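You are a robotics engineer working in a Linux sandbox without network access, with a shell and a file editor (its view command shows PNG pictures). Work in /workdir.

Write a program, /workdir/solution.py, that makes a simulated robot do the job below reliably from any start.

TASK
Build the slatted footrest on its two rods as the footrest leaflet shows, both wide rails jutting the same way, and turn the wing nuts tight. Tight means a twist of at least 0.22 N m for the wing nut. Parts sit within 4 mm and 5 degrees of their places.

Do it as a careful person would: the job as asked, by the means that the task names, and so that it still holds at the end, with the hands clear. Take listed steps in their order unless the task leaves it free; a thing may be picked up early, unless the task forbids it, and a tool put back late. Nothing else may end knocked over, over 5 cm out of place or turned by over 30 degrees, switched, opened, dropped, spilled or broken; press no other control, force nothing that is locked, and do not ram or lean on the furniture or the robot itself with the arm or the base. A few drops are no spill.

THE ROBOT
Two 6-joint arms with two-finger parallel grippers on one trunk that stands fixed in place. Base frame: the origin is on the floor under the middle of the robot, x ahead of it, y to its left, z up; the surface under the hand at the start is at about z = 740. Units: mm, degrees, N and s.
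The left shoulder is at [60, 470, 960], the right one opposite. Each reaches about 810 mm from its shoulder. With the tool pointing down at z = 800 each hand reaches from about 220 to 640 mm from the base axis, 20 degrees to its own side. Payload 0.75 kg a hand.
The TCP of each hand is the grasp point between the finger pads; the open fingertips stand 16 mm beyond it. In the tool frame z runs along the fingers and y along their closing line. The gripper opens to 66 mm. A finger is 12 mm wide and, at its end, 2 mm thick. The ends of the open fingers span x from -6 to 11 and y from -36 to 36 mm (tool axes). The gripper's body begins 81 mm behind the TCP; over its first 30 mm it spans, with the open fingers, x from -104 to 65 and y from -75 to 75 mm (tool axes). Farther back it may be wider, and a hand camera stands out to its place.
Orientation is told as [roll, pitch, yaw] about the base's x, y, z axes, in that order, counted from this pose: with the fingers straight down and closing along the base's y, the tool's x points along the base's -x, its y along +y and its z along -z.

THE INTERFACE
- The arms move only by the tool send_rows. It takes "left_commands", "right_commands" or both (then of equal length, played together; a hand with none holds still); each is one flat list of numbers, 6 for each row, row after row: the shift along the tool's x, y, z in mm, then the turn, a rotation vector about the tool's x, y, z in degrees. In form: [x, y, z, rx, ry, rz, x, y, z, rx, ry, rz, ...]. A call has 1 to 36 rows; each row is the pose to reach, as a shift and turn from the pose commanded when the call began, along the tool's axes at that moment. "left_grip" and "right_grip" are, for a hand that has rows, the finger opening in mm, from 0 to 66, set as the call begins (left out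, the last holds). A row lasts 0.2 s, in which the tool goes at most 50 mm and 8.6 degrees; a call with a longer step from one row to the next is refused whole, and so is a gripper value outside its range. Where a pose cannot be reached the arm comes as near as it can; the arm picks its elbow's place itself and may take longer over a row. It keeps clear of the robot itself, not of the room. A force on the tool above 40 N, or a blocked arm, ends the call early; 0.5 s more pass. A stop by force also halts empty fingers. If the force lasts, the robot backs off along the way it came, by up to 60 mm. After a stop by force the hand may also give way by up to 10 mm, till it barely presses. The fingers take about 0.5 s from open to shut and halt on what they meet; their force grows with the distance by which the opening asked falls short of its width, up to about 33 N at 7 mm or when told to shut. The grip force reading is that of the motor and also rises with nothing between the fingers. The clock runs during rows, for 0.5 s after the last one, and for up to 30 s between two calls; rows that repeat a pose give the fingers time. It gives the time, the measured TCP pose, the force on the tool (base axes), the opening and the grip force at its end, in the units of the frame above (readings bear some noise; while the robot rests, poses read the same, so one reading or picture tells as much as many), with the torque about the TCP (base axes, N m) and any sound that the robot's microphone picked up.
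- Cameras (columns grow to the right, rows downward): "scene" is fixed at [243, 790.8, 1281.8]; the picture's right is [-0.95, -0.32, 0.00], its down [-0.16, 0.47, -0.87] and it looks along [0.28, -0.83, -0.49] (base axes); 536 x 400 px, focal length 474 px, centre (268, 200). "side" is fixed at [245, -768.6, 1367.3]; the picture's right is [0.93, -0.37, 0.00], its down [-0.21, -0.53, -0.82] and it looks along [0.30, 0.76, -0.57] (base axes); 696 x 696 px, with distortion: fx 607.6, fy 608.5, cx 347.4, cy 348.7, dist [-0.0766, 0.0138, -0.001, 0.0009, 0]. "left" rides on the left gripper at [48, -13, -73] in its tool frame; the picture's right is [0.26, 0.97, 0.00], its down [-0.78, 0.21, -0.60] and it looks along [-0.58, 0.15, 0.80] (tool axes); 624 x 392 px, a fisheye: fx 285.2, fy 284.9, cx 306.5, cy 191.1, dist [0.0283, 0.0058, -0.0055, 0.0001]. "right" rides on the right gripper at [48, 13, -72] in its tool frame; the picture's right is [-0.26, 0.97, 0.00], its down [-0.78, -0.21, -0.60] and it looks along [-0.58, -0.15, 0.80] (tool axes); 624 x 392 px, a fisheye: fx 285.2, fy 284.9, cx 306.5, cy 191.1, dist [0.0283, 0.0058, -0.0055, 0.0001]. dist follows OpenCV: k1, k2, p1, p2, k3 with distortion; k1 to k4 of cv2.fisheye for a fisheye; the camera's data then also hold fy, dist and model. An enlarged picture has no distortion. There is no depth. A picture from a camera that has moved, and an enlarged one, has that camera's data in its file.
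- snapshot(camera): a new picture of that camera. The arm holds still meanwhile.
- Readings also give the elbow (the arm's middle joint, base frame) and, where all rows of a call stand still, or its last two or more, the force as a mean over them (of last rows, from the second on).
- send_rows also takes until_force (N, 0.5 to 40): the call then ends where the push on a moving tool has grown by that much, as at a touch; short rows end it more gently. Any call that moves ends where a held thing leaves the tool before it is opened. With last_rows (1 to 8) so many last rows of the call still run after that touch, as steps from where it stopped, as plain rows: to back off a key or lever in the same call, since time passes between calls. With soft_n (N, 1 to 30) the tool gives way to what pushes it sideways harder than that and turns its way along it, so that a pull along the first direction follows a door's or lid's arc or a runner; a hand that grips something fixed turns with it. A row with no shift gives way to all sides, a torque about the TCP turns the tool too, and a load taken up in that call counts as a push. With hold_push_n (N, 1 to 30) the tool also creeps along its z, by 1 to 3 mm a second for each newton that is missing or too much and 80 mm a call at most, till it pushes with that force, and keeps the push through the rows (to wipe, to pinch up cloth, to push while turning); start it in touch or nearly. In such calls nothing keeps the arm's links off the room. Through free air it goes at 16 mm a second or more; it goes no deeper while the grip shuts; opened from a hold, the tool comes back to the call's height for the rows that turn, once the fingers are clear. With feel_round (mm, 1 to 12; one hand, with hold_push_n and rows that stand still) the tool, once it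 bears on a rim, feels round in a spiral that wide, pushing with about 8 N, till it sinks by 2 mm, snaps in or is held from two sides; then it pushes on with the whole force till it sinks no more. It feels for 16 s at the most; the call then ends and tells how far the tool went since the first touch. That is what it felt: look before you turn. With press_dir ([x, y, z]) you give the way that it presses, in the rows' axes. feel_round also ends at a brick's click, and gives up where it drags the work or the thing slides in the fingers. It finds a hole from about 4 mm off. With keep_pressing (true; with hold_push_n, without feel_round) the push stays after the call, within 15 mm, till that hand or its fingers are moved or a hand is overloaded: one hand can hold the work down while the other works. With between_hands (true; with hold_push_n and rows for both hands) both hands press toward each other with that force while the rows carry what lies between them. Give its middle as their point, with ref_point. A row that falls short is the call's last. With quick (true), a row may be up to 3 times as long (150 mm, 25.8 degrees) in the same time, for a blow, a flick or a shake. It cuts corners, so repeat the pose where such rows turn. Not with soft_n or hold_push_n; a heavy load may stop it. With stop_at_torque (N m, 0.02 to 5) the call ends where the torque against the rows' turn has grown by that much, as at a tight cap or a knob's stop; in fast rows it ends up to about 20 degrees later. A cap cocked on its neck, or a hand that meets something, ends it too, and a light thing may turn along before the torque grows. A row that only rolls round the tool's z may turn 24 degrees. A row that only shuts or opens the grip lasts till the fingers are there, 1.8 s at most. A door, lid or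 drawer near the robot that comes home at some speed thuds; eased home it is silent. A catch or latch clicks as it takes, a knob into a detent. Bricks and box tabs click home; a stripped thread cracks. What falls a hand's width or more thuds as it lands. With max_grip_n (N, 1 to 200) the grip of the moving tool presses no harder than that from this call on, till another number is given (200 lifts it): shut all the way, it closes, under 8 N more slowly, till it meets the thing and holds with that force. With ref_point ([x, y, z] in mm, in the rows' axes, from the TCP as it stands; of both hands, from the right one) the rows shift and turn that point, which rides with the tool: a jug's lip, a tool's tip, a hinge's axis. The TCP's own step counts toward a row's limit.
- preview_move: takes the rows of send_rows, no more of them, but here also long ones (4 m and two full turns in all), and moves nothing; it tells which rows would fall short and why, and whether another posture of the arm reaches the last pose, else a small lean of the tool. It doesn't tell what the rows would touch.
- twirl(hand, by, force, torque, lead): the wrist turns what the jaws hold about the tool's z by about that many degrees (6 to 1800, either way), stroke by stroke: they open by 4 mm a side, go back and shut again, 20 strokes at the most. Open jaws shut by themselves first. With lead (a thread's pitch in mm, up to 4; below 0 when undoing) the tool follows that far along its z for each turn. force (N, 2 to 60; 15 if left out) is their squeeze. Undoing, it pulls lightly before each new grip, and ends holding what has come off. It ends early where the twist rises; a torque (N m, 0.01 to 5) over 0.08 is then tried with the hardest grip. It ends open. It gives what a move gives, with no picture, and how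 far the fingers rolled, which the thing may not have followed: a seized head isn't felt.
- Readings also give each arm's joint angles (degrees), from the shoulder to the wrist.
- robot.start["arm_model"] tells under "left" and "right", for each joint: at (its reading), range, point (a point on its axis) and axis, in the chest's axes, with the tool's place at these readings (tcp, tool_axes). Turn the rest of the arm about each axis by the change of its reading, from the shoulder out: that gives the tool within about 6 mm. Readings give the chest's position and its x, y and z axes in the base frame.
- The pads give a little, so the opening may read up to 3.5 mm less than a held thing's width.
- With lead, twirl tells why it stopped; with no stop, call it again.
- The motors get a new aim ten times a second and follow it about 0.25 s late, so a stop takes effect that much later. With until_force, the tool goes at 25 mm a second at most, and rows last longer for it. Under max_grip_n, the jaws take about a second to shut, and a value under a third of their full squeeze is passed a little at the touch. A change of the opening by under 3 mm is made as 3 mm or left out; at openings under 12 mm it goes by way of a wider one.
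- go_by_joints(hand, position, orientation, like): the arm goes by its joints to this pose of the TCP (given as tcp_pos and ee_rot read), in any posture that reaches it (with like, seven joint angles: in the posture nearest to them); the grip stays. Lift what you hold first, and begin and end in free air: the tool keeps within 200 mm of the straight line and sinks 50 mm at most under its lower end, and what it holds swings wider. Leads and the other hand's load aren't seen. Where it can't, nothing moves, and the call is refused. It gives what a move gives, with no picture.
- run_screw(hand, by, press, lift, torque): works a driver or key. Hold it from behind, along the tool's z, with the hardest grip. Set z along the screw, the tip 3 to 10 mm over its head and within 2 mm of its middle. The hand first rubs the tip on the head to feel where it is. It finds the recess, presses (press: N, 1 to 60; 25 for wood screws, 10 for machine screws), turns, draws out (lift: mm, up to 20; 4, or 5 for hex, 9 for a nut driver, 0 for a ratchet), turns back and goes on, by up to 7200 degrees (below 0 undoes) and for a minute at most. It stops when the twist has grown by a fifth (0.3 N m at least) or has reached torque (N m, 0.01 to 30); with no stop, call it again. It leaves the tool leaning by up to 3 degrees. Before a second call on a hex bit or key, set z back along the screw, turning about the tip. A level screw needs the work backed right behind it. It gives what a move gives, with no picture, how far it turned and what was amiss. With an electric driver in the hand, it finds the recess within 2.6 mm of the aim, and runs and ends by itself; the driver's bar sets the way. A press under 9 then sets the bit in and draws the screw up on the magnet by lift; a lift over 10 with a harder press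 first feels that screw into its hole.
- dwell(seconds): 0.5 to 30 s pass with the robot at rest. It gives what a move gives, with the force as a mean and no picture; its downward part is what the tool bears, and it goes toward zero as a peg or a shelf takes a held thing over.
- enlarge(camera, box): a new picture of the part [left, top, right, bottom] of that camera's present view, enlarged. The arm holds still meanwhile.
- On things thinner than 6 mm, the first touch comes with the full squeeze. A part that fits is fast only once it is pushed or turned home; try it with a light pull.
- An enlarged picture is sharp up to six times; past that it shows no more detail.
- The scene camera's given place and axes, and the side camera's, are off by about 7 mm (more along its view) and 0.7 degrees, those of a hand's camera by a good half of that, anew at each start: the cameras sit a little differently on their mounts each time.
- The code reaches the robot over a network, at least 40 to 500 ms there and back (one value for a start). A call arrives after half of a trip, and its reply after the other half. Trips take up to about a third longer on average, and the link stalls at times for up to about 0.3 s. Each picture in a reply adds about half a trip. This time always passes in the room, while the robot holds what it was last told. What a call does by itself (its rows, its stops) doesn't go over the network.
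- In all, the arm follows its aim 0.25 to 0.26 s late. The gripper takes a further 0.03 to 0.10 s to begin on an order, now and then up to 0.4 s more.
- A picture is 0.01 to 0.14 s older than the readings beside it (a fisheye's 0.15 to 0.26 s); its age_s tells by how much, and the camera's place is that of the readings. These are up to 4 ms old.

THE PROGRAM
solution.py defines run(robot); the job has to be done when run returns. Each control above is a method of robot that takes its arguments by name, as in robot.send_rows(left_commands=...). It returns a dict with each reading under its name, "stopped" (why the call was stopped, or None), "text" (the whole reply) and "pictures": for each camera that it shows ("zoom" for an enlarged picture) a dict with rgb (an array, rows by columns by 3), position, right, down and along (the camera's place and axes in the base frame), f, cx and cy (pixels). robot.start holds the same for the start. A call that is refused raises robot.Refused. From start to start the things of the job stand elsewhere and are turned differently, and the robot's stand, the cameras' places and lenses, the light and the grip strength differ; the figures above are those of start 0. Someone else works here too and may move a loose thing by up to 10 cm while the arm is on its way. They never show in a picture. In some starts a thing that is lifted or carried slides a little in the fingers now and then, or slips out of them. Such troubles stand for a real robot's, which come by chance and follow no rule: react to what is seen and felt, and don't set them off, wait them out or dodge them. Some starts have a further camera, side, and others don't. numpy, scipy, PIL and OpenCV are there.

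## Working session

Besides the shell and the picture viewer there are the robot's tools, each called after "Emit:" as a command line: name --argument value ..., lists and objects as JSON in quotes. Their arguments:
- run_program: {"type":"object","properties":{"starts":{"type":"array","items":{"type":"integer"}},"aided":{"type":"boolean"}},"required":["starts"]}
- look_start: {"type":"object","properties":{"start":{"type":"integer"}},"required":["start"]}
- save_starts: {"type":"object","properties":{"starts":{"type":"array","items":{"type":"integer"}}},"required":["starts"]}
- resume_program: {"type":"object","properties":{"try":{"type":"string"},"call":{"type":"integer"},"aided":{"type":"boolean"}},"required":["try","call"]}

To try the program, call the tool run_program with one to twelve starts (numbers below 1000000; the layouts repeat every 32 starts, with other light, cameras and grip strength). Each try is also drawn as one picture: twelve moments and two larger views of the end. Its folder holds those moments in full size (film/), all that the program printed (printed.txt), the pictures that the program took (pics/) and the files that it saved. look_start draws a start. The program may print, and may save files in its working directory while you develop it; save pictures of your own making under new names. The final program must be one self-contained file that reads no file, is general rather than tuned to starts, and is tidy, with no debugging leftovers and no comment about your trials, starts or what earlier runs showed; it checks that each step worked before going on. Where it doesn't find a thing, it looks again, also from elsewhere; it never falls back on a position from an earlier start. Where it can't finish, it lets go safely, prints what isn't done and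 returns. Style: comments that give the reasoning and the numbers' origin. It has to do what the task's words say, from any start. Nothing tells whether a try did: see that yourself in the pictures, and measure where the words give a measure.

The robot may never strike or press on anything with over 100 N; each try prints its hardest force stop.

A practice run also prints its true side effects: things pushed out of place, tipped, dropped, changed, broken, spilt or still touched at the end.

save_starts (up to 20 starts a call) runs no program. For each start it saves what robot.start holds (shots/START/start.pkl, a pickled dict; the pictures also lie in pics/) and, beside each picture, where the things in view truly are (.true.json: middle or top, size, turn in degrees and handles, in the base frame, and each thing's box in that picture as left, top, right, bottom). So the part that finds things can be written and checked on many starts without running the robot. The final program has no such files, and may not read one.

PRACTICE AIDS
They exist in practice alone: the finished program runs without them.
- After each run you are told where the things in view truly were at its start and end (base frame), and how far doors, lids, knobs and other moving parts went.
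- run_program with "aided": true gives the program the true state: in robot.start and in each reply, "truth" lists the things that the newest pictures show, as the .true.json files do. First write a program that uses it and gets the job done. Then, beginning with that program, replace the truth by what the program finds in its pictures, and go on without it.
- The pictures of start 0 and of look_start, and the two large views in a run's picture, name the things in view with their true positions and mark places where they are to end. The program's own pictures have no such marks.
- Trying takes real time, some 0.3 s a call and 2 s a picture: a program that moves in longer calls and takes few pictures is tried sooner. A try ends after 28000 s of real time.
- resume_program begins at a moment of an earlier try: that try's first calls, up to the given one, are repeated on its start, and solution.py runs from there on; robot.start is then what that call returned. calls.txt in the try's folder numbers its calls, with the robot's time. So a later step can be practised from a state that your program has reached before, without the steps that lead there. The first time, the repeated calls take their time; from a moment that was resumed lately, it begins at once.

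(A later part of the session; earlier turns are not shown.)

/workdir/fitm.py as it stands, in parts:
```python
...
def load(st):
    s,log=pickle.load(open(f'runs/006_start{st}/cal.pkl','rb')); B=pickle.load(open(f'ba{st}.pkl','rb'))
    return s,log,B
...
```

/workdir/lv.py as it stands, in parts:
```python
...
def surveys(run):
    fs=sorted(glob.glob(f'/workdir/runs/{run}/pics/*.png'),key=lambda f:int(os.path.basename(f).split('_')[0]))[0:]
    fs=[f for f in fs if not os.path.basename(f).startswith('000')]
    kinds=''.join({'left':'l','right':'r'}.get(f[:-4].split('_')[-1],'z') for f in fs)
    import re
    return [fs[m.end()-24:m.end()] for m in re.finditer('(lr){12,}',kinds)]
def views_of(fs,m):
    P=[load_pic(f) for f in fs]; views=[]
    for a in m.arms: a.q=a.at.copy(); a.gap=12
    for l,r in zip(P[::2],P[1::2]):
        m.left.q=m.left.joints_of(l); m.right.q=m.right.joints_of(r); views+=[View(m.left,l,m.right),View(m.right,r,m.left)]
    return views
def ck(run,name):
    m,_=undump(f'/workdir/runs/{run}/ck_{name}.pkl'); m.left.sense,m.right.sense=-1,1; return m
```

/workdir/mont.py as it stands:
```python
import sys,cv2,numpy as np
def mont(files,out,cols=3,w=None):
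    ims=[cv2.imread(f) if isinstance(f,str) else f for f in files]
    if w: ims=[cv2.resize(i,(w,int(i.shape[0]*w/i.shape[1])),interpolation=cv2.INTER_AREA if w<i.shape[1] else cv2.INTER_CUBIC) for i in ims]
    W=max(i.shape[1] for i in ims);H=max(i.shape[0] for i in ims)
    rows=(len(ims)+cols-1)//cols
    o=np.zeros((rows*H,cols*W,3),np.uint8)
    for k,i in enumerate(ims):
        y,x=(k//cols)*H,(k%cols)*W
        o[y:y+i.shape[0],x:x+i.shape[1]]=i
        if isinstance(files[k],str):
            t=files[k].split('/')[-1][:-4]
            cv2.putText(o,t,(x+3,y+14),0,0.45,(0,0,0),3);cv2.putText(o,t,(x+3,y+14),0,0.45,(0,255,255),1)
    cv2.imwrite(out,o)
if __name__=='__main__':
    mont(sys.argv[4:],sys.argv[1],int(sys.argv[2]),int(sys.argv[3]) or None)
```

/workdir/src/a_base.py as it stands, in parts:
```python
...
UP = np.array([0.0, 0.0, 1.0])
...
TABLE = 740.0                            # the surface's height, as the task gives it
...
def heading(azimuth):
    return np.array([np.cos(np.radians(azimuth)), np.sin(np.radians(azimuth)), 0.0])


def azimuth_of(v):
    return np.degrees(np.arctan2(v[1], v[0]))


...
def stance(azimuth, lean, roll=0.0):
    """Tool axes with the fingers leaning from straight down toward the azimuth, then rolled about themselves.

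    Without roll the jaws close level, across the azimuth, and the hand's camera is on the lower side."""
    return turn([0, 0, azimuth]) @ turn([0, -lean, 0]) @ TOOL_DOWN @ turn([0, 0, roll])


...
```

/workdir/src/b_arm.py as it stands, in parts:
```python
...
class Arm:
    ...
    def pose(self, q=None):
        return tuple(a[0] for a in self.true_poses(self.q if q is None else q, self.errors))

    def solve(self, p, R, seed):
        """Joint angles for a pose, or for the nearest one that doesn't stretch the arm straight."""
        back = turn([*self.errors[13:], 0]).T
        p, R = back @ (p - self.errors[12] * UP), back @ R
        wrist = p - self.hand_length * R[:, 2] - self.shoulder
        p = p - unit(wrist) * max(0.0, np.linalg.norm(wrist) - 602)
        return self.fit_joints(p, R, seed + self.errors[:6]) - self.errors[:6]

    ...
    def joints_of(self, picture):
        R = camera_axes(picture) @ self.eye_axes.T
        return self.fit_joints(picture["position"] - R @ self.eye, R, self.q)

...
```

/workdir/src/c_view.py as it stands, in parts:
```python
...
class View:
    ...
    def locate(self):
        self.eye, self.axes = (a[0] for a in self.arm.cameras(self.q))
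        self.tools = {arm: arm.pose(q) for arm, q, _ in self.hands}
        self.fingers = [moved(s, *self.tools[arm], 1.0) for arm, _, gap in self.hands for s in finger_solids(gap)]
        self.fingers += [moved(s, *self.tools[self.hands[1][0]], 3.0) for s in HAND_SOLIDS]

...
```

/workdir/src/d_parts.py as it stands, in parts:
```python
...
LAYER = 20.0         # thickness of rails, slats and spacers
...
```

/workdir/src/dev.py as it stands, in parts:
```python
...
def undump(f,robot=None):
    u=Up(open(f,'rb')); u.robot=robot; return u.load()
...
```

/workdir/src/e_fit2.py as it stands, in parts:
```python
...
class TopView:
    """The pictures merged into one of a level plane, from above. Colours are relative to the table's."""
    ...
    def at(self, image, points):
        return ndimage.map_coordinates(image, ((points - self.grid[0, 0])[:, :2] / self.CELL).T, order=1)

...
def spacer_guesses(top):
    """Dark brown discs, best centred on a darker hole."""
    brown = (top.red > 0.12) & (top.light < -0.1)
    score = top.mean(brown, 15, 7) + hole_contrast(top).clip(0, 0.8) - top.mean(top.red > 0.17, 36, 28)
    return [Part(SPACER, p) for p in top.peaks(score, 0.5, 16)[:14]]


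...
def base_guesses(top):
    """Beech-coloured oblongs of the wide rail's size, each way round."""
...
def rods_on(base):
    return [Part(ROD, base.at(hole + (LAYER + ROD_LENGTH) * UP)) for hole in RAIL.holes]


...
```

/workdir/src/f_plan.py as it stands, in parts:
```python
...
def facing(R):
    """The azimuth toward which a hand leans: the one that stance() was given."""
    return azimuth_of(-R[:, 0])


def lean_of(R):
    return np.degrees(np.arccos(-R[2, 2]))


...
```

```bash
cd /workdir; awk '$1>=655' runs/032_start8/log.txt | grep -v -E " (down|loose|flange) " | cut -c1-200 | head -190
```

```text
655 1026s hover wing nut 0.81 0.81 [ 0.8  -0.35  0.33]
660 1035s shut [(14.7, ([-0.3 , -0.08, -4.27]))]
662 1037s load wing nut 0.89 [-0.29 -0.28 -0.7 ] [-1.12 -0.46 -0.57] up [-0.01  0.02  1.  ] in [ 3.32 -0.32  8.87] 14.70
664 1040s load wing nut 0.81 [ 0.02 -0.   -0.11] [ 0.03 -0.26  0.03] up [-0.01  0.    1.  ] in [ 3.31 -0.32  8.98] 14.70
665 1042s laid [ 0.43 -2.74  0.27] [-0.01  0.01  1.  ]
670 1053s hover wing nut 0.75 0.75 [0.05 1.74 1.19]
675 1062s shut [(14.7, ([-3.07,  1.36, -3.53]))]
677 1064s load wing nut 0.77 [-0.47  0.34 -0.95] [-0.17 -0.93 -0.27] up [-0.03 -0.    1.  ] in [ 1.5   0.34 11.11] 14.70
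680 1070s load wing nut 0.86 [-0.06 -0.07 -0.01] [ 0.25 -0.15 -0.07] up [-0.   -0.01  1.  ] in [ 1.59  0.32 11.09] 14.70
681 1070s rod 0.74 [0.22 0.84 2.59] [1.82 0.19 1.98]
683 1072s load wing nut 0.86 [ 0.02  0.02 -0.01] [ 0.16 -0.24  0.05] up [ 0. -0.  1.] in [ 1.57  0.32 11.1 ] 14.70
684 1072s rod 0.59 [0.76 0.81 1.92] [1.3  0.66 2.23]
684 1072s tip [555.68 -69.11 895.61] [0.72 0.79 2.03] [([ 0.5 , -0.05, -0.56]), ([-0.04, -0.02,  0.11])]
685 1076s set [-0.06  0.2   3.62]
687 1079s load wing nut 0.88 [-0.17 -0.11  0.03] [ 0.69 -1.12 -0.1 ] up [-0.01 -0.01  1.  ] in [ 1.76  0.34 11.02] 14.70
687 1079s plunged [([ 1.09,  0.92, -3.91])]
688 1080s slid -8.03 -10.03 [([ 1.41,  1.04, -2.82])] [([6.3, 4.7, 0.3])]
692 1085s nut 0.17 [554.36 -69.05 883.8 ] 0.46
692 1085s Trouble the wing nut does not show on its rod
698 1094s nut 0.84 [553.84 -70.68 887.33] 38.09
700 1097s nut 0.81 [552.08 -71.96 881.79] 38.08
700 1097s play 1.25
705 1106s shut [(15.6, ([1.87, 0.59, 2.33]))]
706 1107s twist 13.30 0.79 0.12 15.60
707 1108s twist 27.98 1.11 0.10 15.80
708 1109s twist 43.60 0.49 0.05 15.80
709 1110s twist 58.47 0.62 0.05 16.30
710 1111s twist 73.52 0.58 0.09 16.50
711 1112s twist 88.39 0.70 0.06 16.50
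712 1113s twist 103.30 0.80 0.07 16.30
713 1114s twist 118.69 0.41 0.03 15.80
714 1115s twist 133.50 0.59 0.08 15.40
715 1116s twist 148.91 0.18 -0.01 15.00
716 1118s twist 163.90 0.20 0.01 14.50
717 1119s twist 169.31 0.69 0.03 14.30
721 1125s nut 0.57 [554.32 -70.69 887.23] 10.33
721 1125s Trouble no wing nut shows on the right rod
727 1135s nut 0.83 [554.05 -70.55 886.9 ] 29.17
729 1138s nut 0.77 [553.1  -71.29 883.12] 29.25
729 1138s play 2.58
734 1146s shut [(15.4, ([1.34, 0.55, 0.39]))]
735 1148s twist 21.99 0.79 0.10 15.80
736 1148s twist 36.90 0.87 0.05 16.30
737 1149s twist 52.62 0.15 -0.01 15.80
738 1150s twist 67.22 0.56 0.10 16.10
739 1151s twist 82.41 0.36 0.08 16.10
740 1152s twist 97.27 0.50 0.02 16.10
741 1153s twist 112.39 0.39 0.07 15.80
742 1154s twist 127.22 0.55 0.09 15.40
743 1155s twist 142.20 0.57 0.05 15.20
744 1157s twist 157.20 0.57 0.01 14.70
745 1158s twist 169.49 0.51 -0.00 14.30
749 1164s nut 0.78 [554.07 -70.61 886.46] 70.90
749 1164s play 5.92
754 1175s shut [(16.1, ([ 1.41,  1.21, -4.28]))]
755 1176s twist 25.17 0.90 0.16 15.20
756 1178s twist 85.57 0.51 0.05 16.30
757 1180s twist 145.85 0.23 0.05 15.20
758 1182s twist 169.59 0.41 0.03 14.50
762 1187s nut 0.77 [554.05 -70.77 886.56] 72.60
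762 1187s play 6.02
767 1197s shut [(16.3, ([ 1.5 ,  1.15, -4.97]))]
768 1199s twist 23.52 0.76 0.10 15.00
769 1200s twist 83.84 0.44 0.05 16.10
770 1202s twist 143.70 0.58 0.09 15.00
771 1203s twist 169.58 0.42 0.03 14.30
775 1209s nut 0.77 [553.77 -70.33 885.8 ] 70.42
775 1209s play 5.25
780 1219s shut [(16.1, ([ 1.57,  0.37, -4.91]))]
781 1221s twist 25.51 1.12 0.09 15.00
782 1223s twist 85.99 0.63 0.11 16.10
783 1224s twist 146.12 0.51 0.03 15.00
784 1226s twist 169.32 0.68 0.03 14.30
788 1232s nut 0.78 [553.88 -70.64 885.34] 70.93
788 1232s play 4.80
793 1242s shut [(16.1, ([ 1.38,  0.02, -5.19]))]
794 1244s twist 25.20 0.86 0.12 15.00
795 1245s twist 85.80 0.26 0.05 15.80
796 1247s twist 145.82 0.24 -0.02 15.00
797 1249s twist 169.51 0.49 0.05 14.30
801 1255s nut 0.78 [553.89 -70.53 884.36] 72.12
801 1255s play 3.82
806 1264s shut [(16.1, ([ 0.41, -0.24, -5.15]))]
807 1266s twist 24.47 0.73 0.06 14.70
808 1268s twist 84.51 0.68 0.08 15.80
809 1270s twist 144.91 0.29 -0.02 15.00
810 1272s twist 169.37 0.63 0.01 14.30
814 1277s nut 0.79 [553.84 -70.83 883.92] 72.17
814 1277s play 3.38
819 1287s shut [(15.8, ([-0.1 , -0.76, -3.49]))]
820 1288s twist 24.04 0.77 0.07 14.70
821 1290s twist 84.41 0.39 0.05 15.40
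822 1291s twist 144.34 0.47 -0.05 14.50
823 1292s twist 169.51 0.49 0.05 14.30
826 1298s Trouble the right wing nut does not get tight
832 1308s nut 0.83 [553.35 -71.03 883.24] 72.93
834 1311s nut 0.80 [554.98 -69.51 883.84] 72.95
834 1311s play 3.30
839 1320s shut [(16.1, ([-0.65,  0.04, -4.11]))]
840 1322s twist 23.58 0.59 0.08 14.70
841 1323s twist 83.69 0.48 0.05 15.60
842 1325s twist 143.90 0.28 0.04 14.70
843 1326s twist 169.72 0.28 0.06 14.30
847 1332s nut 0.80 [553.93 -70.38 882.51] 70.86
847 1332s play 1.97
852 1341s shut [(15.4, ([0.28, 0.92, 0.66]))]
853 1343s twist -18.97 0.27 0.03 14.70
854 1344s twist -4.51 0.81 0.04 14.30
855 1345s twist 10.68 0.61 0.11 14.30
856 1346s twist 25.67 0.63 0.08 14.70
857 1346s twist 40.49 0.80 0.06 15.00
858 1348s twist 55.70 0.60 0.07 15.20
859 1348s twist 70.58 0.72 0.07 15.40
860 1349s twist 85.82 0.48 0.04 15.40
861 1350s twist 100.79 0.51 0.07 15.40
862 1351s twist 115.84 0.46 0.09 15.20
863 1352s twist 130.81 0.49 0.07 15.00
864 1353s twist 145.72 0.57 0.09 14.70
865 1354s twist 160.81 0.49 0.05 14.30
866 1355s twist 169.49 0.51 0.11 14.30
870 1361s nut 0.78 [554.16 -70.57 882.26] 72.17
870 1361s play 1.72
875 1370s shut [(15.8, ([ 0.39,  0.14, -3.17]))]
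876 1372s twist -20.30 0.17 -0.03 15.40
877 1373s twist -5.39 0.26 0.06 14.30
878 1374s twist 9.09 0.78 0.09 14.30
879 1375s twist 24.19 0.68 0.06 14.70
880 1376s twist 39.46 0.40 0.08 15.00
881 1377s twist 54.06 0.81 0.09 15.40
882 1378s twist 69.46 0.40 0.10 15.40
883 1379s twist 84.19 0.68 0.09 15.40
884 1380s twist 99.21 0.65 0.08 15.40
885 1381s twist 114.37 0.50 0.07 15.20
886 1382s twist 129.50 0.37 0.03 15.00
887 1383s twist 144.33 0.54 0.02 14.70
888 1384s twist 159.49 0.38 0.02 14.30
889 1385s twist 169.44 0.56 0.04 14.30
893 1391s nut 0.77 [553.77 -70.56 881.48] 71.06
893 1391s play 0.94
898 1400s shut [(16.1, ([-0.38, -0.66, -5.17]))]
899 1402s twist -19.00 -0.02 0.03 14.50
900 1403s twist -4.50 0.48 0.03 14.30
901 1404s twist 10.34 0.64 0.12 14.30
902 1405s twist 25.60 0.38 0.08 14.70
903 1406s twist 40.41 0.57 0.13 15.20
904 1407s twist 55.41 0.57 0.10 15.40
905 1408s twist 70.41 0.57 0.03 15.60
906 1409s twist 85.50 0.48 0.05 15.60
907 1410s twist 100.21 0.77 0.09 15.60
908 1411s twist 115.42 0.56 0.06 15.40
909 1412s twist 130.69 0.29 0.07 15.20
910 1414s twist 145.79 0.19 -0.01 14.70
911 1415s twist 160.67 0.31 0.05 14.30
912 1416s twist 169.50 0.50 0.03 14.30
916 1421s nut 0.74 [554.05 -70.57 880.73] 72.46
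916 1421s play 0.18
921 1430s shut [(16.1, ([-1.08, -1.17, -4.11]))]
922 1432s twist -20.28 -0.15 -0.00 15.40
923 1433s twist -5.71 0.28 0.04 14.30
924 1434s twist 8.78 0.79 0.12 14.30
925 1435s twist 23.56 1.01 0.08 14.70
926 1436s twist 38.50 1.08 0.15 15.20
927 1437s twist 52.90 1.68 0.19 15.60
928 1439s twist 67.71 1.87 0.32 16.30
930 1440s twist 70.60 2.97 0.46 15.60
931 1441s twist 74.09 3.48 0.55 15.60
932 1442s twist 77.68 3.89 0.57 15.80
933 1443s twist 81.48 4.09 0.65 15.80
937 1448s nut 0.76 [553.88 -70.48 880.45] 167.19
937 1448s play -0.09
938 1452s CHECKPOINT s11
```

```bash
cd /workdir; python3 mont.py /tmp/m1.png 4 420 runs/032_start8/L0692_nut.jpg runs/032_start8/L0698_nut.jpg runs/032_start8/L0700_nut.jpg runs/032_start8/L0721_nut.jpg runs/032_start8/L0729_nut.jpg runs/032_start8/L0749_nut.jpg runs/032_start14/L0524_nut.jpg runs/032_start14/L0533_nut.jpg; ls runs/032_start8 | head -20; ls runs/032_start8/pics | head
```

```text
L0041_hover.jpg
L0046_load.jpg
L0049_load.jpg
L0050_rod.jpg
L0052_load.jpg
L0053_rod.jpg
L0056_load.jpg
L0061_mounted.jpg
L0064_hover.jpg
L0069_load.jpg
L0071_load.jpg
L0077_hover.jpg
L0082_load.jpg
L0085_load.jpg
L0086_rod.jpg
L0088_load.jpg
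L0089_rod.jpg
L0092_load.jpg
L0097_mounted.jpg
L0100_hover.jpg
000_left.json
000_left.png
000_right.json
000_right.png
000_scene.json
000_scene.png
000_side.json
000_side.png
004_left.json
004_left.png
```

View /tmp/m1.png

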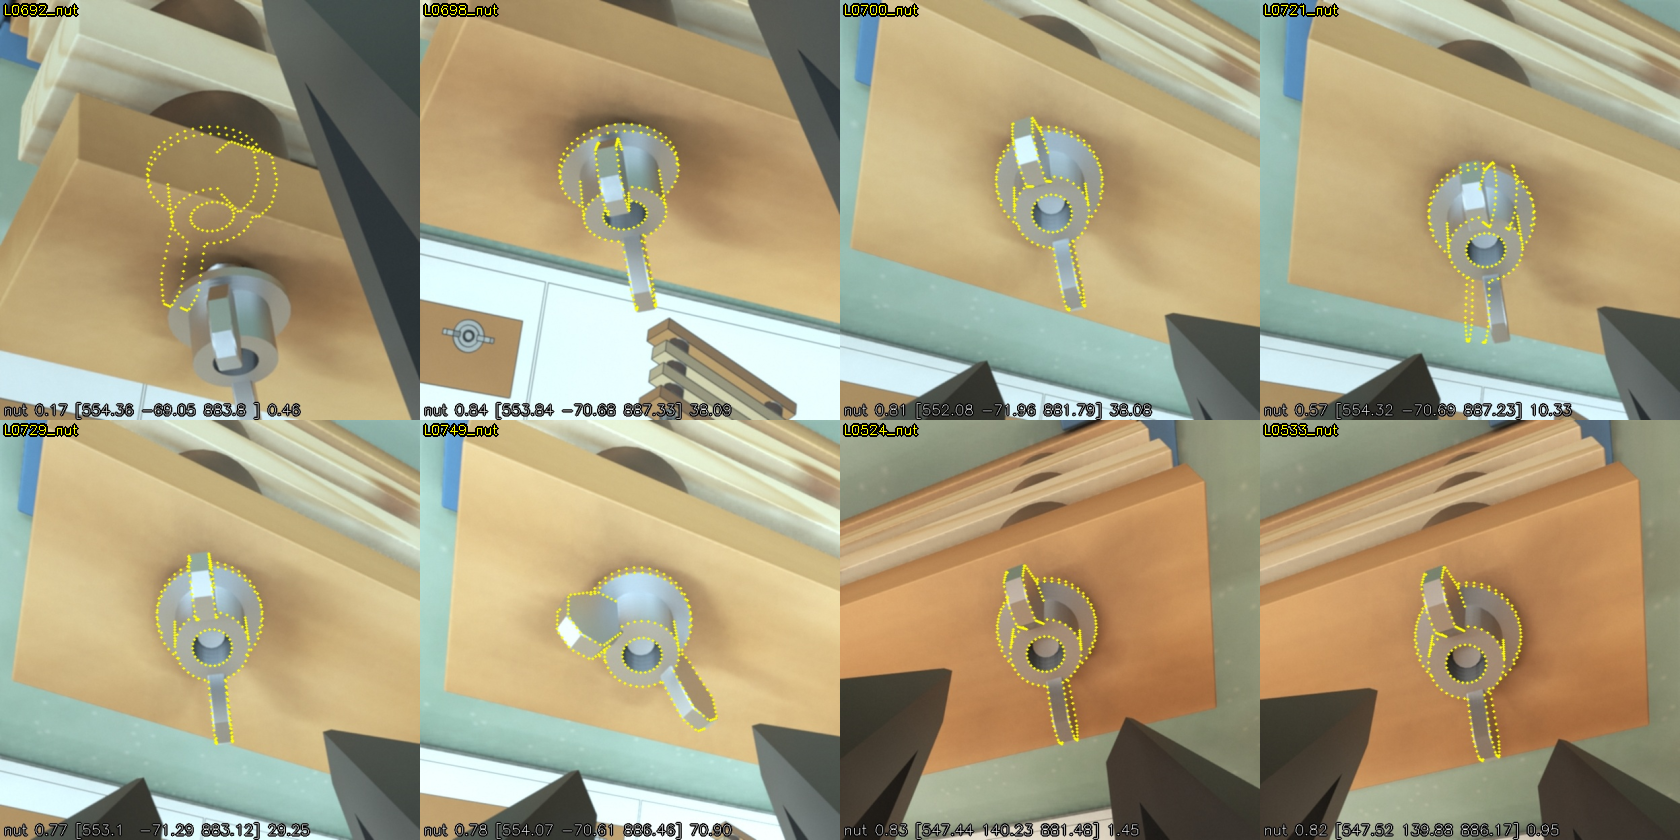

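```bash
cd /workdir; ls runs/032_start8 | grep -v "^L0" ; sed -n 686,730p runs/032_start8/calls.txt | cut -c1-260; ls runs/032_start8/pics | wc -l;  ls runs/032_start8/pics | tail -40 | tr '\n' ' '
```

```text
calls.txt
ck_s0.pkl
ck_s1.pkl
ck_s10.pkl
ck_s11.pkl
ck_s2.pkl
ck_s3.pkl
ck_s4.pkl
ck_s5.pkl
ck_s6.pkl
ck_s7.pkl
ck_s8.pkl
ck_s9.pkl
film
film.png
log.txt
pics
printed.txt
solution.py
686 1079.0 s send_rows
687 1079.0 s enlarge
688 1080.3 s send_rows
689 1081.1 s send_rows
690 1082.5 s send_rows
691 1084.7 s send_rows
692 1084.7 s enlarge
693 1085.9 s send_rows
694 1087.1 s send_rows
695 1088.2 s send_rows
696 1091.2 s send_rows
697 1094.2 s send_rows
698 1094.2 s enlarge
699 1096.8 s send_rows
700 1096.8 s enlarge
701 1100.0 s send_rows
702 1101.7 s send_rows
703 1102.7 s send_rows
704 1105.0 s send_rows
705 1106.4 s send_rows
706 1107.3 s send_rows
707 1108.3 s send_rows
708 1109.3 s send_rows
709 1110.2 s send_rows
710 1111.2 s send_rows
711 1112.1 s send_rows
712 1113.1 s send_rows
713 1114.0 s send_rows
714 1115.0 s send_rows
715 1116.5 s send_rows
716 1117.9 s send_rows
717 1118.9 s send_rows
718 1119.8 s send_rows
719 1122.2 s send_rows
720 1124.8 s send_rows
721 1124.8 s enlarge
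722 1126.0 s send_rows
723 1127.4 s send_rows
724 1128.5 s send_rows
725 1131.9 s send_rows
726 1134.9 s send_rows
727 1135.0 s enlarge
728 1137.5 s send_rows
729 1137.6 s enlarge
730 1140.5 s send_rows
438
740_zoom.json 740_zoom.png 745_zoom.json 745_zoom.png 751_zoom.json 751_zoom.png 753_zoom.json 753_zoom.png 775_zoom.json 775_zoom.png 781_zoom.json 781_zoom.png 783_zoom.json 783_zoom.png 803_zoom.json 803_zoom.png 817_zoom.json 817_zoom.png 830_zoom.json 830_zoom.png 844_zoom.json 844_zoom.png 857_zoom.json 857_zoom.png 870_zoom.json 870_zoom.png 889_zoom.json 889_zoom.png 891_zoom.json 891_zoom.png 904_zoom.json 904_zoom.png 927_zoom.json 927_zoom.png 951_zoom.json 951_zoom.png 974_zoom.json 974_zoom.png 996_zoom.json 996_zoom.png 
```

```bash
cd /workdir; cat lv.py; cat lib.py; cat runs/032_start8/pics/745_zoom.json; cat > /tmp/a1.py <<'E'
import sys; sys.path.insert(0,'/workdir')
from lib import *
import json
job,n=undump('/workdir/runs/032_start8/ck_s10.pkl')
arm=job.right
for k in (740,745,751,753,775,781,783,803,817):
    j=json.load(open(f'/workdir/runs/032_start8/pics/{k}_zoom.json'))
    pic={a:np.array(j[a]) for a in ('position','right','down','along')}
    arm.q=arm.at.copy()
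    q=arm.joints_of(pic); p,R=arm.pose(q)
    print(k,j.get('age_s'),q.round(2),p.round(1),'lean',round(lean_of(R),1),'facing',round(facing(R),1))
tip=job.rods[arm].p; out=azimuth_of(tip-arm.shoulder); print(tip-80*heading(out)+55*UP,out, arm.solve(tip-80*heading(out)+55*UP,stance(out,10),arm.at))
E
python3 /tmp/a1.py
```

```text
from lib import *
def load_pic(f):
    d=json.load(open(f[:-4]+'.json')); d={k:(np.array(v) if isinstance(v,list) else v) for k,v in d.items()}; d['rgb']=cv2.imread(f)[...,::-1].copy(); return d
def surveys(run):
    fs=sorted(glob.glob(f'/workdir/runs/{run}/pics/*.png'),key=lambda f:int(os.path.basename(f).split('_')[0]))[0:]
    fs=[f for f in fs if not os.path.basename(f).startswith('000')]
    kinds=''.join({'left':'l','right':'r'}.get(f[:-4].split('_')[-1],'z') for f in fs)
    import re
    return [fs[m.end()-24:m.end()] for m in re.finditer('(lr){12,}',kinds)]
def views_of(fs,m):
    P=[load_pic(f) for f in fs]; views=[]
    for a in m.arms: a.q=a.at.copy(); a.gap=12
    for l,r in zip(P[::2],P[1::2]):
        m.left.q=m.left.joints_of(l); m.right.q=m.right.joints_of(r); views+=[View(m.left,l,m.right),View(m.right,r,m.left)]
    return views
def ck(run,name):
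    m,_=undump(f'/workdir/runs/{run}/ck_{name}.pkl'); m.left.sense,m.right.sense=-1,1; return m
import glob
exec(compile(''.join(open(f).read() for f in sorted(glob.glob('/workdir/src/[a-y]_*.py'))+['/workdir/src/dev.py']),'lib_all','exec'))
import sys
from mont import mont
{"position": [434.1, -157.8, 1017.1], "right": [-0.4381, 0.8988, 0.0125], "down": [0.6496, 0.3069, 0.6956], "along": [0.6215, 0.3128, -0.7183], "f": 1410.8, "cx": 196.5, "cy": 288.5, "age_s": 0.208}740 0.225 [38.53 57.88 25.66 -0.55 84.58 -2.4 ] [555.6 -69.5 912. ] lean 14.9 facing 39.4
745 0.208 [38.75 34.75 59.4  -0.88 78.47 -1.9 ] [ 492.6 -119.1  956.3] lean 10.4 facing 39.2
751 0.209 [38.63 35.4  58.93 -0.58 78.4  -2.1 ] [ 494.3 -118.   952.8] lean 10.3 facing 39.2
753 0.21 [38.7  54.41 24.78 -0.54 86.1  -2.05] [553.5 -68.8 954.3] lean 17.8 facing 39.2
775 0.226 [38.7  46.88 40.62 -0.39 74.63  0.03] [550.5 -70.7 950.2] lean 20.9 facing 36.9
781 0.214 [38.7  35.16 59.27 -0.74 78.4  -1.9 ] [ 493.2 -118.7  953.1] lean 10.2 facing 39.1
783 0.225 [38.76 54.05 25.78 -0.69 85.59 -1.86] [552.9 -69.1 952.5] lean 17.6 facing 39.1
803 0.204 [38.76 47.81 38.89 -0.72 75.44 -0.16] [552.6 -69.5 950. ] lean 20.9 facing 37.2
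817 0.199 [38.64 47.21 40.9  -0.36 73.63  0.16] [552.7 -69.6 946. ] lean 21.3 facing 36.6
[ 492.75 -120.19  948.58] 38.94842835693244 [38.71 35.11 60.21 -1.02 77.72 -1.7 ]
```

```bash
cd /workdir; awk '$1>=505 && $1<=790' runs/032_start11/log.txt | grep -v -E " (twist) " | cut -c1-160 | head -150
```

```text
505 834s load wing nut 0.94 [ 1.34 -0.07 -0.79] [-0.59  0.62  0.07] up [0.01 0.01 1.  ] in [ 2.6   1.31 11.3 ] 15.00
508 840s load wing nut 0.90 [-0.15  0.12  0.01] [-0.57 -0.58 -0.07] up [-0.01  0.01  1.  ] in [ 2.78  1.32 11.23] 15.00
509 840s rod 0.83 [-1.11  2.18  1.31] [1.67 0.45 1.92]
511 843s load wing nut 0.89 [ 0.04 -0.02 -0.07] [0.05 0.1  0.05] up [ 0.01 -0.01  1.  ] in [ 2.76  1.33 11.31] 15.00
512 843s rod 0.79 [-1.29  3.09  1.37] [1.14 0.43 1.93]
512 843s tip [539.58 139.64 895.11] [-0.07  2.6  -0.24] [([ 1.04,  0.41, -1.55]), ([ 1.22, -0.49, -1.61])]
513 847s set [0.75 0.59 2.72]
514 850s set [-0.73 -0.19  5.29]
515 854s set [0.17 0.98 4.7 ]
516 857s set [-1.06 -0.67  5.09]
517 861s set [-0.16 -1.52  3.21]
518 864s set [ 0.76 -0.69  4.29]
519 868s set [-1.39  0.74  4.13]
520 871s set [0.01 1.39 3.55]
522 873s load wing nut 0.90 [-0.01 -0.02 -0.01] [ 0.14  0.14 -0.02] up [ 0.01 -0.01  1.  ] in [ 2.76  1.31 11.32] 15.00
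522 873s plunged [([-0.27,  1.84,  0.05])]
524 878s set [ 0.02 -0.01  5.18]
526 880s load wing nut 0.89 [-0.1   0.08  0.04] [-1.02 -1.18 -0.29] up [-0.01  0.01  1.  ] in [ 2.88  1.31 11.25] 15.00
526 880s plunged [([-0.03, -0.14, -7.42])]
527 882s slid -9.76 -7.76 [([-0.19, -0.12, -7.38])] [([-5.9,  5. , -3.5])]
531 886s nut 0.89 [539.56 139.31 888.2 ] 145.15
533 889s nut 0.83 [539.77 139.56 887.96] 145.04
533 889s play 7.39
535 894s down [([-1.1 ,  0.45, -6.37])]
536 895s loose [(23.1, ([-1.24, -0.13, -3.59]))]
537 898s flange [(23.1, ([-0.91, -0.05, -7.46]), ([13.7, -8.5,  6. ]))]
538 898s shut [(23.1, ([-1.02, -0.04, -7.46]))]
538 898s Mishap the jaws shut to 23.1 mm on the wing nut
542 903s nut 0.85 [539.88 140.59 888.19] 144.53
542 903s play 7.62
544 908s down [([-0.82,  1.82, -2.7 ])]
545 908s loose [(20.3, ([-0.23,  1.09, -2.93]))]
546 911s flange [(20.3, ([ 0.36,  0.5 , -3.5 ]), ([ 6.3, -2.8,  4.5]))]
547 912s shut [(15.4, ([-0.55, -1.41, -3.27]))]
554 922s nut 0.86 [539.73 140.5  887.59] 165.01
554 922s play 7.02
556 927s down [([-0.04,  1.74, -4.17])]
557 928s loose [(20.3, ([-0.95,  0.06, -3.49]))]
558 931s flange [(20.3, ([-0.76,  0.16, -3.89]), ([ 5.7, -4.3,  4.5]))]
559 932s shut [(15.4, ([-1.45, -1.44, -3.31]))]
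567 944s nut 0.86 [539.39 140.64 885.68] 179.31
567 944s play 5.11
569 949s down [([-0.25,  0.41,  0.14])]
570 950s loose [(20.3, ([-0.16,  0.22,  0.44]))]
571 953s flange [(20.6, ([ 1.02,  0.1 , -2.96]), ([10.3, -5.2,  5.3]))]
572 953s shut [(19.6, ([ 0.74,  0.1 , -2.94]))]
572 953s Mishap the jaws shut to 19.6 mm on the wing nut
576 958s nut 0.86 [539.21 140.79 887.09] -0.37
576 958s play 6.53
578 963s down [([-0.27,  1.18, -0.55])]
579 964s loose [(20.6, ([-0.68,  0.58,  0.44]))]
580 966s flange [(20.6, ([-1.36,  0.11, -4.62]), ([ 6.3, -3.9,  4.3]))]
581 968s shut [(15.4, ([-1.83, -1.4 , -3.7 ]))]
589 980s nut 0.87 [539.1  141.22 886.51] 0.83
589 980s play 5.94
591 986s down [([ 0.14, -0.25, -1.26])]
592 986s loose [(20.3, ([ 0.74, -0.47,  0.62]))]
593 989s flange [(20.6, ([ 1.04, -0.15, -4.13]), ([ 2.7, -1.5,  2.8]))]
594 990s shut [(15.4, ([-1.15, -1.6 , -3.23]))]
602 1002s nut 0.87 [539.49 141.2  886.04] 1.46
602 1002s play 5.47
604 1008s down [([ 1.05, -0.74, -0.73])]
605 1009s loose [(20.3, ([ 1.07, -0.65, -0.83]))]
606 1011s flange [(20.3, ([ 0.66, -0.31, -3.99]), ([-2. ,  1.6, -0.4]))]
607 1012s shut [(15.4, ([-0.12, -1.6 , -3.49]))]
615 1024s nut 0.87 [539.04 141.73 885.9 ] 1.17
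615 1024s play 5.33
617 1030s down [([0.35, 1.37, 0.15])]
618 1030s loose [(20.3, ([-0.94, -1.23,  1.71]))]
619 1033s flange [(20.3, ([-0.77, -1.48, -4.84]), ([13.7, -8.6,  5.7]))]
620 1034s shut [(15.4, ([-3.22, -2.26, -4.04]))]
628 1046s nut 0.87 [539.37 141.09 884.79] 2.03
628 1046s play 4.22
630 1051s down [([ 0.11, -0.21, -1.46])]
631 1052s loose [(20.3, ([-0.19, -0.01, -3.86]))]
632 1054s flange [(20.3, ([-0.37,  0.3 , -3.53]), ([-9.8,  5.5, -0.9]))]
633 1056s shut [(15.4, ([-1.09, -1.49, -3.56]))]
641 1068s nut 0.87 [539.26 141.02 883.92] 1.59
641 1068s play 3.35
643 1073s down [([-0.37,  0.43, -8.27])]
644 1074s loose [(23.1, ([-1.36, -1.38, -7.71]))]
645 1076s flange [(23.1, ([-2.46, -1.25, -7.72]), ([-14.5,   8.6,  -2.1]))]
646 1077s shut [(23.1, ([-2.35, -1.25, -7.71]))]
646 1077s Mishap the jaws shut to 23.1 mm on the wing nut
650 1082s nut 0.88 [538.7  141.19 883.91] 0.71
650 1082s play 3.35
652 1087s down [([-0.21, -0.35,  0.61])]
653 1088s loose [(20.3, ([-0.12, -0.34,  0.71]))]
654 1090s flange [(19.9, ([ 0.26, -0.02, -3.86]), ([-4.1,  1.7, -0.2]))]
655 1091s shut [(15.4, ([-1.88, -1.42, -3.39]))]
663 1104s nut 0.87 [539.36 141.23 883.61] 1.76
663 1104s play 3.04
665 1109s down [([ 1.92,  1.41, -0.48])]
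666 1110s loose [(20.3, ([ 1.33,  0.72, -0.29]))]
667 1112s flange [(20.3, ([ 1.7 ,  0.24, -4.59]), ([ 6. , -4.3,  3.9]))]
668 1113s shut [(19.6, ([ 1.91,  0.24, -4.46]))]
668 1113s Mishap the jaws shut to 19.6 mm on the wing nut
672 1118s nut 0.87 [539.05 141.4  883.51] 2.44
672 1118s play 2.94
674 1123s down [([ 0.26,  1.56, -0.26])]
675 1124s loose [(20.6, ([-0.36,  0.37,  0.22]))]
676 1126s flange [(20.6, ([-0.98,  0.13, -4.75]), ([ 0.7, -0.6,  1. ]))]
677 1127s shut [(18.9, ([-1.06, -0.09, -4.65]))]
677 1127s Mishap the jaws shut to 18.9 mm on the wing nut
681 1132s nut 0.87 [539.13 141.24 883.48] -0.32
681 1132s play 2.91
683 1137s down [([ 0.28,  3.13, -3.07])]
684 1138s loose [(19.9, ([-0.91,  0.24, -2.71]))]
685 1140s flange [(19.9, ([-2.01,  0.56, -3.12]), ([-12.7,   7.9,  -2. ]))]
686 1141s shut [(15.4, ([-2.32, -1.73, -2.93]))]
704 1162s nut 0.88 [539.27 141.05 882.77] 2.27
704 1162s play 2.20
706 1167s down [([-0.05,  0.95, -1.53])]
707 1168s loose [(20.3, ([ 0.65,  0.52, -1.76]))]
708 1170s flange [(20.3, ([ 1.14,  0.85, -3.4 ]), ([-9.9,  4.8, -2.3]))]
709 1172s shut [(15.4, ([ 0.61, -1.35, -3.27]))]
727 1192s nut 0.86 [539.03 141.18 882.14] 1.90
727 1192s play 1.57
729 1197s down [([ 0.34,  0.65, -4.89])]
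730 1198s loose [(20.3, ([ 0.43, -0.07, -4.1 ]))]
731 1200s flange [(20.3, ([ 1.04,  0.14, -4.26]), ([-2.9,  2.9, -0.5]))]
732 1202s shut [(18.9, ([ 1.24, -0.07, -4.27]))]
732 1202s Mishap the jaws shut to 18.9 mm on the wing nut
736 1206s nut 0.87 [539.07 141.23 882.11] 0.68
736 1206s play 1.54
738 1211s down [([ 0.19,  0.2 , -1.64])]
739 1212s loose [(19.9, ([ 0.08,  0.1 , -0.35]))]
740 1215s flange [(19.9, ([-0.11, -0.57, -4.03]), ([ 9.6, -6.5,  4.1]))]
741 1216s shut [(15.4, ([-0.99, -2.08, -3.44]))]
759 1237s nut 0.86 [538.75 141.39 880.8 ] 2.10
759 1237s play 0.23
761 1242s down [([ 0.98, -0.4 , -2.42])]
762 1243s loose [(20.3, ([ 1.37, -0.61, -2.83]))]
763 1246s flange [(20.6, ([ 3.4 , -1.7 , -3.35]), ([ 8.5, -6.3,  8. ]))]
764 1247s shut [(15.4, ([ 2.9 , -2.22, -2.86]))]
782 1268s nut 0.85 [539.47 141.12 880.78] 1.22
782 1268s play 0.21
784 1273s down [([2.39, 1.39, 3.45])]
785 1274s loose [(20.3, ([ 0.99, -1.99,  1.49]))]
786 1276s flange [(20.3, ([ 0.98, -2.26, -3.58]), ([ 1.7, -0.1,  2.1]))]
787 1277s shut [(15.4, ([ 1.18, -2.78, -3.49]))]
```

```bash
cd /workdir; for s in 0 10 14 15 17 2 3 7; do for n in $(grep -E "Mishap a move" runs/032_start$s/log.txt | cut -d' ' -f1); do echo "== $s $n"; awk -v n=$n '$1>=n-12 && $1<=n+5' runs/032_start$s/log.txt | grep -v -E " (loose|down) " | tail -9 | cut -c1-130; done; done
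```

```text
== 0 419
407 851s shut [(15.3, ([-0.7 , -0.64, -3.69]))]
408 853s twist 51.60 0.87 0.07 15.60
409 855s twist 111.91 0.57 0.06 15.80
410 856s twist 169.37 0.63 0.07 15.30
414 864s nut 0.80 [552.22 141.32 887.92] 152.29
414 864s play 7.48
419 874s Mishap a move was stopped in row 2 (left hand): the held thing left the tool; the commanded pose is now the measured one
423 880s nut 0.81 [552.73 141.94 887.87] 152.13
423 880s play 7.42
== 10 750
738 1170s twist 146.39 0.65 0.09 14.50
739 1172s twist 169.51 0.49 0.01 14.20
743 1178s nut 0.79 [539.65 -82.04 886.54] 75.16
743 1178s play 5.75
747 1186s flange [(20.5, ([-2.45, -2.81, -7.11]), ([5.9, 5.5, 2.1]))]
748 1187s shut [(14.5, ([-0.79, -4.24, -6.21]))]
750 1190s Mishap a move was stopped in row 5 (right hand): the held thing left the tool; the commanded pose is now the measured on
754 1195s nut 0.82 [539.56 -81.95 885.23] 15.02
754 1195s play 4.44
== 14 589
578 948s twist 25.42 0.59 0.07 14.30
579 949s twist 85.23 0.78 0.03 15.00
580 951s twist 145.58 0.43 0.08 14.60
581 952s twist 169.51 0.49 0.03 14.30
585 958s nut 0.84 [547.11 140.2  883.96] -179.53
585 958s play 2.89
589 966s Mishap a move was stopped in row 1 (left hand): the held thing left the tool; the commanded pose is now the measured one
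593 970s nut 0.84 [547.34 140.5  883.89] 11.36
593 970s play 2.81
== 14 847
836 1326s twist 26.41 0.37 0.06 15.00
837 1328s twist 86.20 0.57 0.03 15.60
838 1329s twist 146.51 0.26 0.09 15.00
839 1331s twist 169.69 0.31 0.05 14.30
843 1337s nut 0.85 [546.3  -79.77 886.15] 70.98
843 1337s play 5.08
847 1345s Mishap a move was stopped in row 1 (right hand): the held thing left the tool; the commanded pose is now the measured on
851 1349s nut 0.85 [546.08 -80.43 885.94] 70.96
851 1349s play 4.87
== 15 637
625 995s twist 160.59 0.23 0.07 14.40
626 996s twist 169.63 0.37 0.05 14.40
630 1002s nut 0.86 [538.37 139.12 879.05] 0.00
630 1002s play -1.11
634 1010s flange [(20.9, ([-1.53, -1.55, -4.13]), ([-7.6,  5.6, -0.2]))]
635 1011s shut [(17.5, ([-1.93, -1.34, -2.34]))]
637 1014s Mishap a move was stopped in row 1 (left hand): the held thing left the tool; the commanded pose is now the measured one
641 1018s nut 0.87 [539.41 139.24 881.03] 0.24
641 1018s play 0.87
== 15 785
773 1231s twist 169.27 0.73 0.03 14.40
777 1237s nut 0.81 [538.25 -82.29 888.2 ] 74.72
777 1237s play 8.04
781 1245s flange [(20.5, ([-1.64, -2.09, -7.32]), ([7. , 4.9, 0. ]))]
782 1246s shut [(15.6, ([-0.95, -3.27, -7.13]))]
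783 1248s twist 24.80 0.39 0.01 6.50
785 1250s Mishap a move was stopped in row 1 (right hand): the held thing left the tool; the commanded pose is now the measured on
789 1254s nut 0.83 [538.79 -81.73 885.52] 13.99
789 1254s play 5.35
== 17 605
594 973s twist 131.49 0.61 0.06 14.50
595 974s twist 146.91 0.19 0.04 14.50
596 975s twist 161.49 0.62 0.02 14.20
597 976s twist 169.40 0.60 0.06 14.20
601 983s nut 0.85 [546.43 140.09 878.98] 177.94
601 983s play -1.59
605 990s Mishap a move was stopped in row 1 (left hand): the held thing left the tool; the commanded pose is now the measured one
609 995s nut 0.84 [546.35 140.16 879.22] 177.80
609 995s play -1.34
== 2 841
834 1580s flange [(19.5, ([-1.59, -1.96, -6.43]), ([-8.9, -7.8, -2.2]))]
835 1581s shut [(15.0, ([-0.41, -3.27, -6.13]))]
836 1583s twist -21.43 0.16 0.07 14.10
837 1585s twist -6.72 0.44 0.03 13.40
838 1586s twist 8.29 0.43 -0.02 12.50
839 1588s twist 23.23 0.49 0.06 12.20
841 1591s Mishap a move was stopped in row 2 (right hand): the held thing left the tool; the commanded pose is now the measured on
845 1596s nut 0.87 [542.75 -79.25 881.64] 5.05
845 1596s play 1.15
== 3 850
840 1390s play 2.93
844 1399s flange [(19.8, ([ 0.67, -2.91, -5.73]), ([-1. , -1. , -0.7]))]
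845 1400s shut [(14.6, ([ 0.88, -3.84, -5.05]))]
846 1401s twist -22.40 0.26 0.01 13.70
847 1403s twist -7.41 0.27 0.06 12.70
848 1404s twist 7.42 0.44 0.02 12.20
850 1407s Mishap a move was stopped in row 2 (right hand): the held thing left the tool; the commanded pose is now the measured on
854 1412s nut 0.87 [554.76 -79.26 882.16] 23.25
854 1412s play 2.12
== 7 790
778 1565s twist 25.71 0.49 0.06 14.70
779 1567s twist 85.49 0.71 0.12 15.60
780 1569s twist 145.62 0.58 0.03 15.00
781 1571s twist 169.70 0.30 0.04 14.50
785 1578s nut 0.85 [550.06 -82.97 883.89] 76.08
785 1578s play 3.56
790 1588s Mishap a move was stopped in row 4 (right hand): the held thing left the tool; the commanded pose is now the measured on
794 1593s nut 0.83 [550.28 -82.86 883.67] 76.12
794 1593s play 3.34
```

```bash
cd /workdir; cat > /tmp/a2.py <<'E'
import sys; sys.path.insert(0,'/workdir')
from lv import *
run='032_start14'
m=ck(run,'s0')
S=surveys(run); print(len(S))
for i,fs in enumerate(S):
    views=views_of(fs,m)
    top=TopView(views,TABLE+LAYER)
    g=base_guesses(top)
    print(i,[(x.p.round(),round(x.yaw)) for x in g])
    for guess in g:
        base,s=locate(guess,views,5)
        print('  base',base.p,base.yaw,s,[(r.p,round(t,2)) for r,t in (locate(rod,views,4) for rod in rods_on(base))])
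    print('  spacers',[(x.p[:2].round(),round(locate(x,views,5)[1],2)) for x in spacer_guesses(top)])
    im=np.dstack([top.light+top.blue,top.light,top.light+top.red]); cv2.imwrite(f'/tmp/top{i}.png',(np.exp(im)*128).clip(0,255).astype(np.uint8)[::-1,::-1])
E
python3 /tmp/a2.py; python3 mont.py /tmp/m1.png 2 800 /tmp/top0.png /tmp/top1.png /tmp/top2.png runs/032_start14/pics/000_scene.png
```

```text
1
0 [(array([ 565., -186.,  740.]), 4), (array([ 565., -186.,  740.]), -176), (array([552.,  29., 740.]), 90), (array([552.,  29., 740.]), -90), (array([ 688., -337.,  740.]), 179), (array([ 688., -337.,  740.]), -1)]
  base [ 565.61 -183.86  739.54] 5.539429991128437 0.40599081047709795 [(array([ 455.65, -185.36,  896.19]), np.float64(0.32)), (array([ 676.52, -164.25,  893.73]), np.float64(0.23))]
  base [ 565.4  -183.65  739.38] -175.46046677841582 0.38847265065575715 [(array([ 675.78, -184.1 ,  894.38]), np.float64(0.36)), (array([ 453.34, -202.03,  897.66]), np.float64(0.35))]
  base [555.38  29.2  741.08] 89.92297250382185 0.7978714700978372 [(array([545.86, -81.11, 894.85]), np.float64(0.83)), (array([546.17, 140.33, 895.2 ]), np.float64(0.88))]
  base [555.29  29.01 740.73] -90.02638828457972 0.6546556773770301 [(array([562.96, 133.25, 895.73]), np.float64(0.5)), (array([563.11, -77.33, 893.54]), np.float64(0.34))]
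  base [ 689.62 -337.47  739.9 ] 178.2508879555717 0.7717858780202745 [(array([ 802.08, -348.17,  892.42]), np.float64(0.42)), (array([ 580.52, -345.49,  894.74]), np.float64(0.16))]
  base [ 689.93 -337.58  738.7 ] -1.5482109163071676 0.9192435167798051 [(array([ 580.52, -326.19,  894.28]), np.float64(0.19)), (array([ 797.75, -331.89,  894.36]), np.float64(0.26))]
  spacers [(array([440., 234.]), np.float64(0.83)), (array([476., 316.]), np.float64(0.84)), (array([612., 286.]), np.float64(0.86)), (array([550., 292.]), np.float64(0.86)), (array([680., 168.]), np.float64(0.85)), (array([720., 328.]), np.float64(0.85)), (array([576., 367.]), np.float64(0.42)), (array([764.,  61.]), np.float64(0.43)), (array([796., 108.]), np.float64(0.38)), (array([ 455., -254.]), np.float64(0.41)), (array([ 668., -257.]), np.float64(0.48)), (array([593., 464.]), np.float64(0.39)), (array([450., 109.]), np.float64(0.4)), (array([542., 464.]), np.float64(0.43))][ WARN:0@0.016] global loadsave.cpp:275 findDecoder imread_('/tmp/top1.png'): can't open/read file: check file path/integrity
[ WARN:0@0.016] global loadsave.cpp:275 findDecoder imread_('/tmp/top2.png'): can't open/read file: check file path/integrity
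Traceback (most recent call last):
  File "/workdir/mont.py", line 16, in <module>
    mont(sys.argv[4:],sys.argv[1],int(sys.argv[2]),int(sys.argv[3]) or None)
    ~~~~^^^^^^^^^^^^^^^^^^^^^^^^^^^^^^^^^^^^^^^^^^^^^^^^^^^^^^^^^^^^^^^^^^^^
  File "/workdir/mont.py", line 4, in mont
    if w: ims=[cv2.resize(i,(w,int(i.shape[0]*w/i.shape[1])),interpolation=cv2.INTER_AREA if w<i.shape[1] else cv2.INTER_CUBIC) for i in ims]
                                   ^^^^^^^
AttributeError: 'NoneType' object has no attribute 'shape'
```

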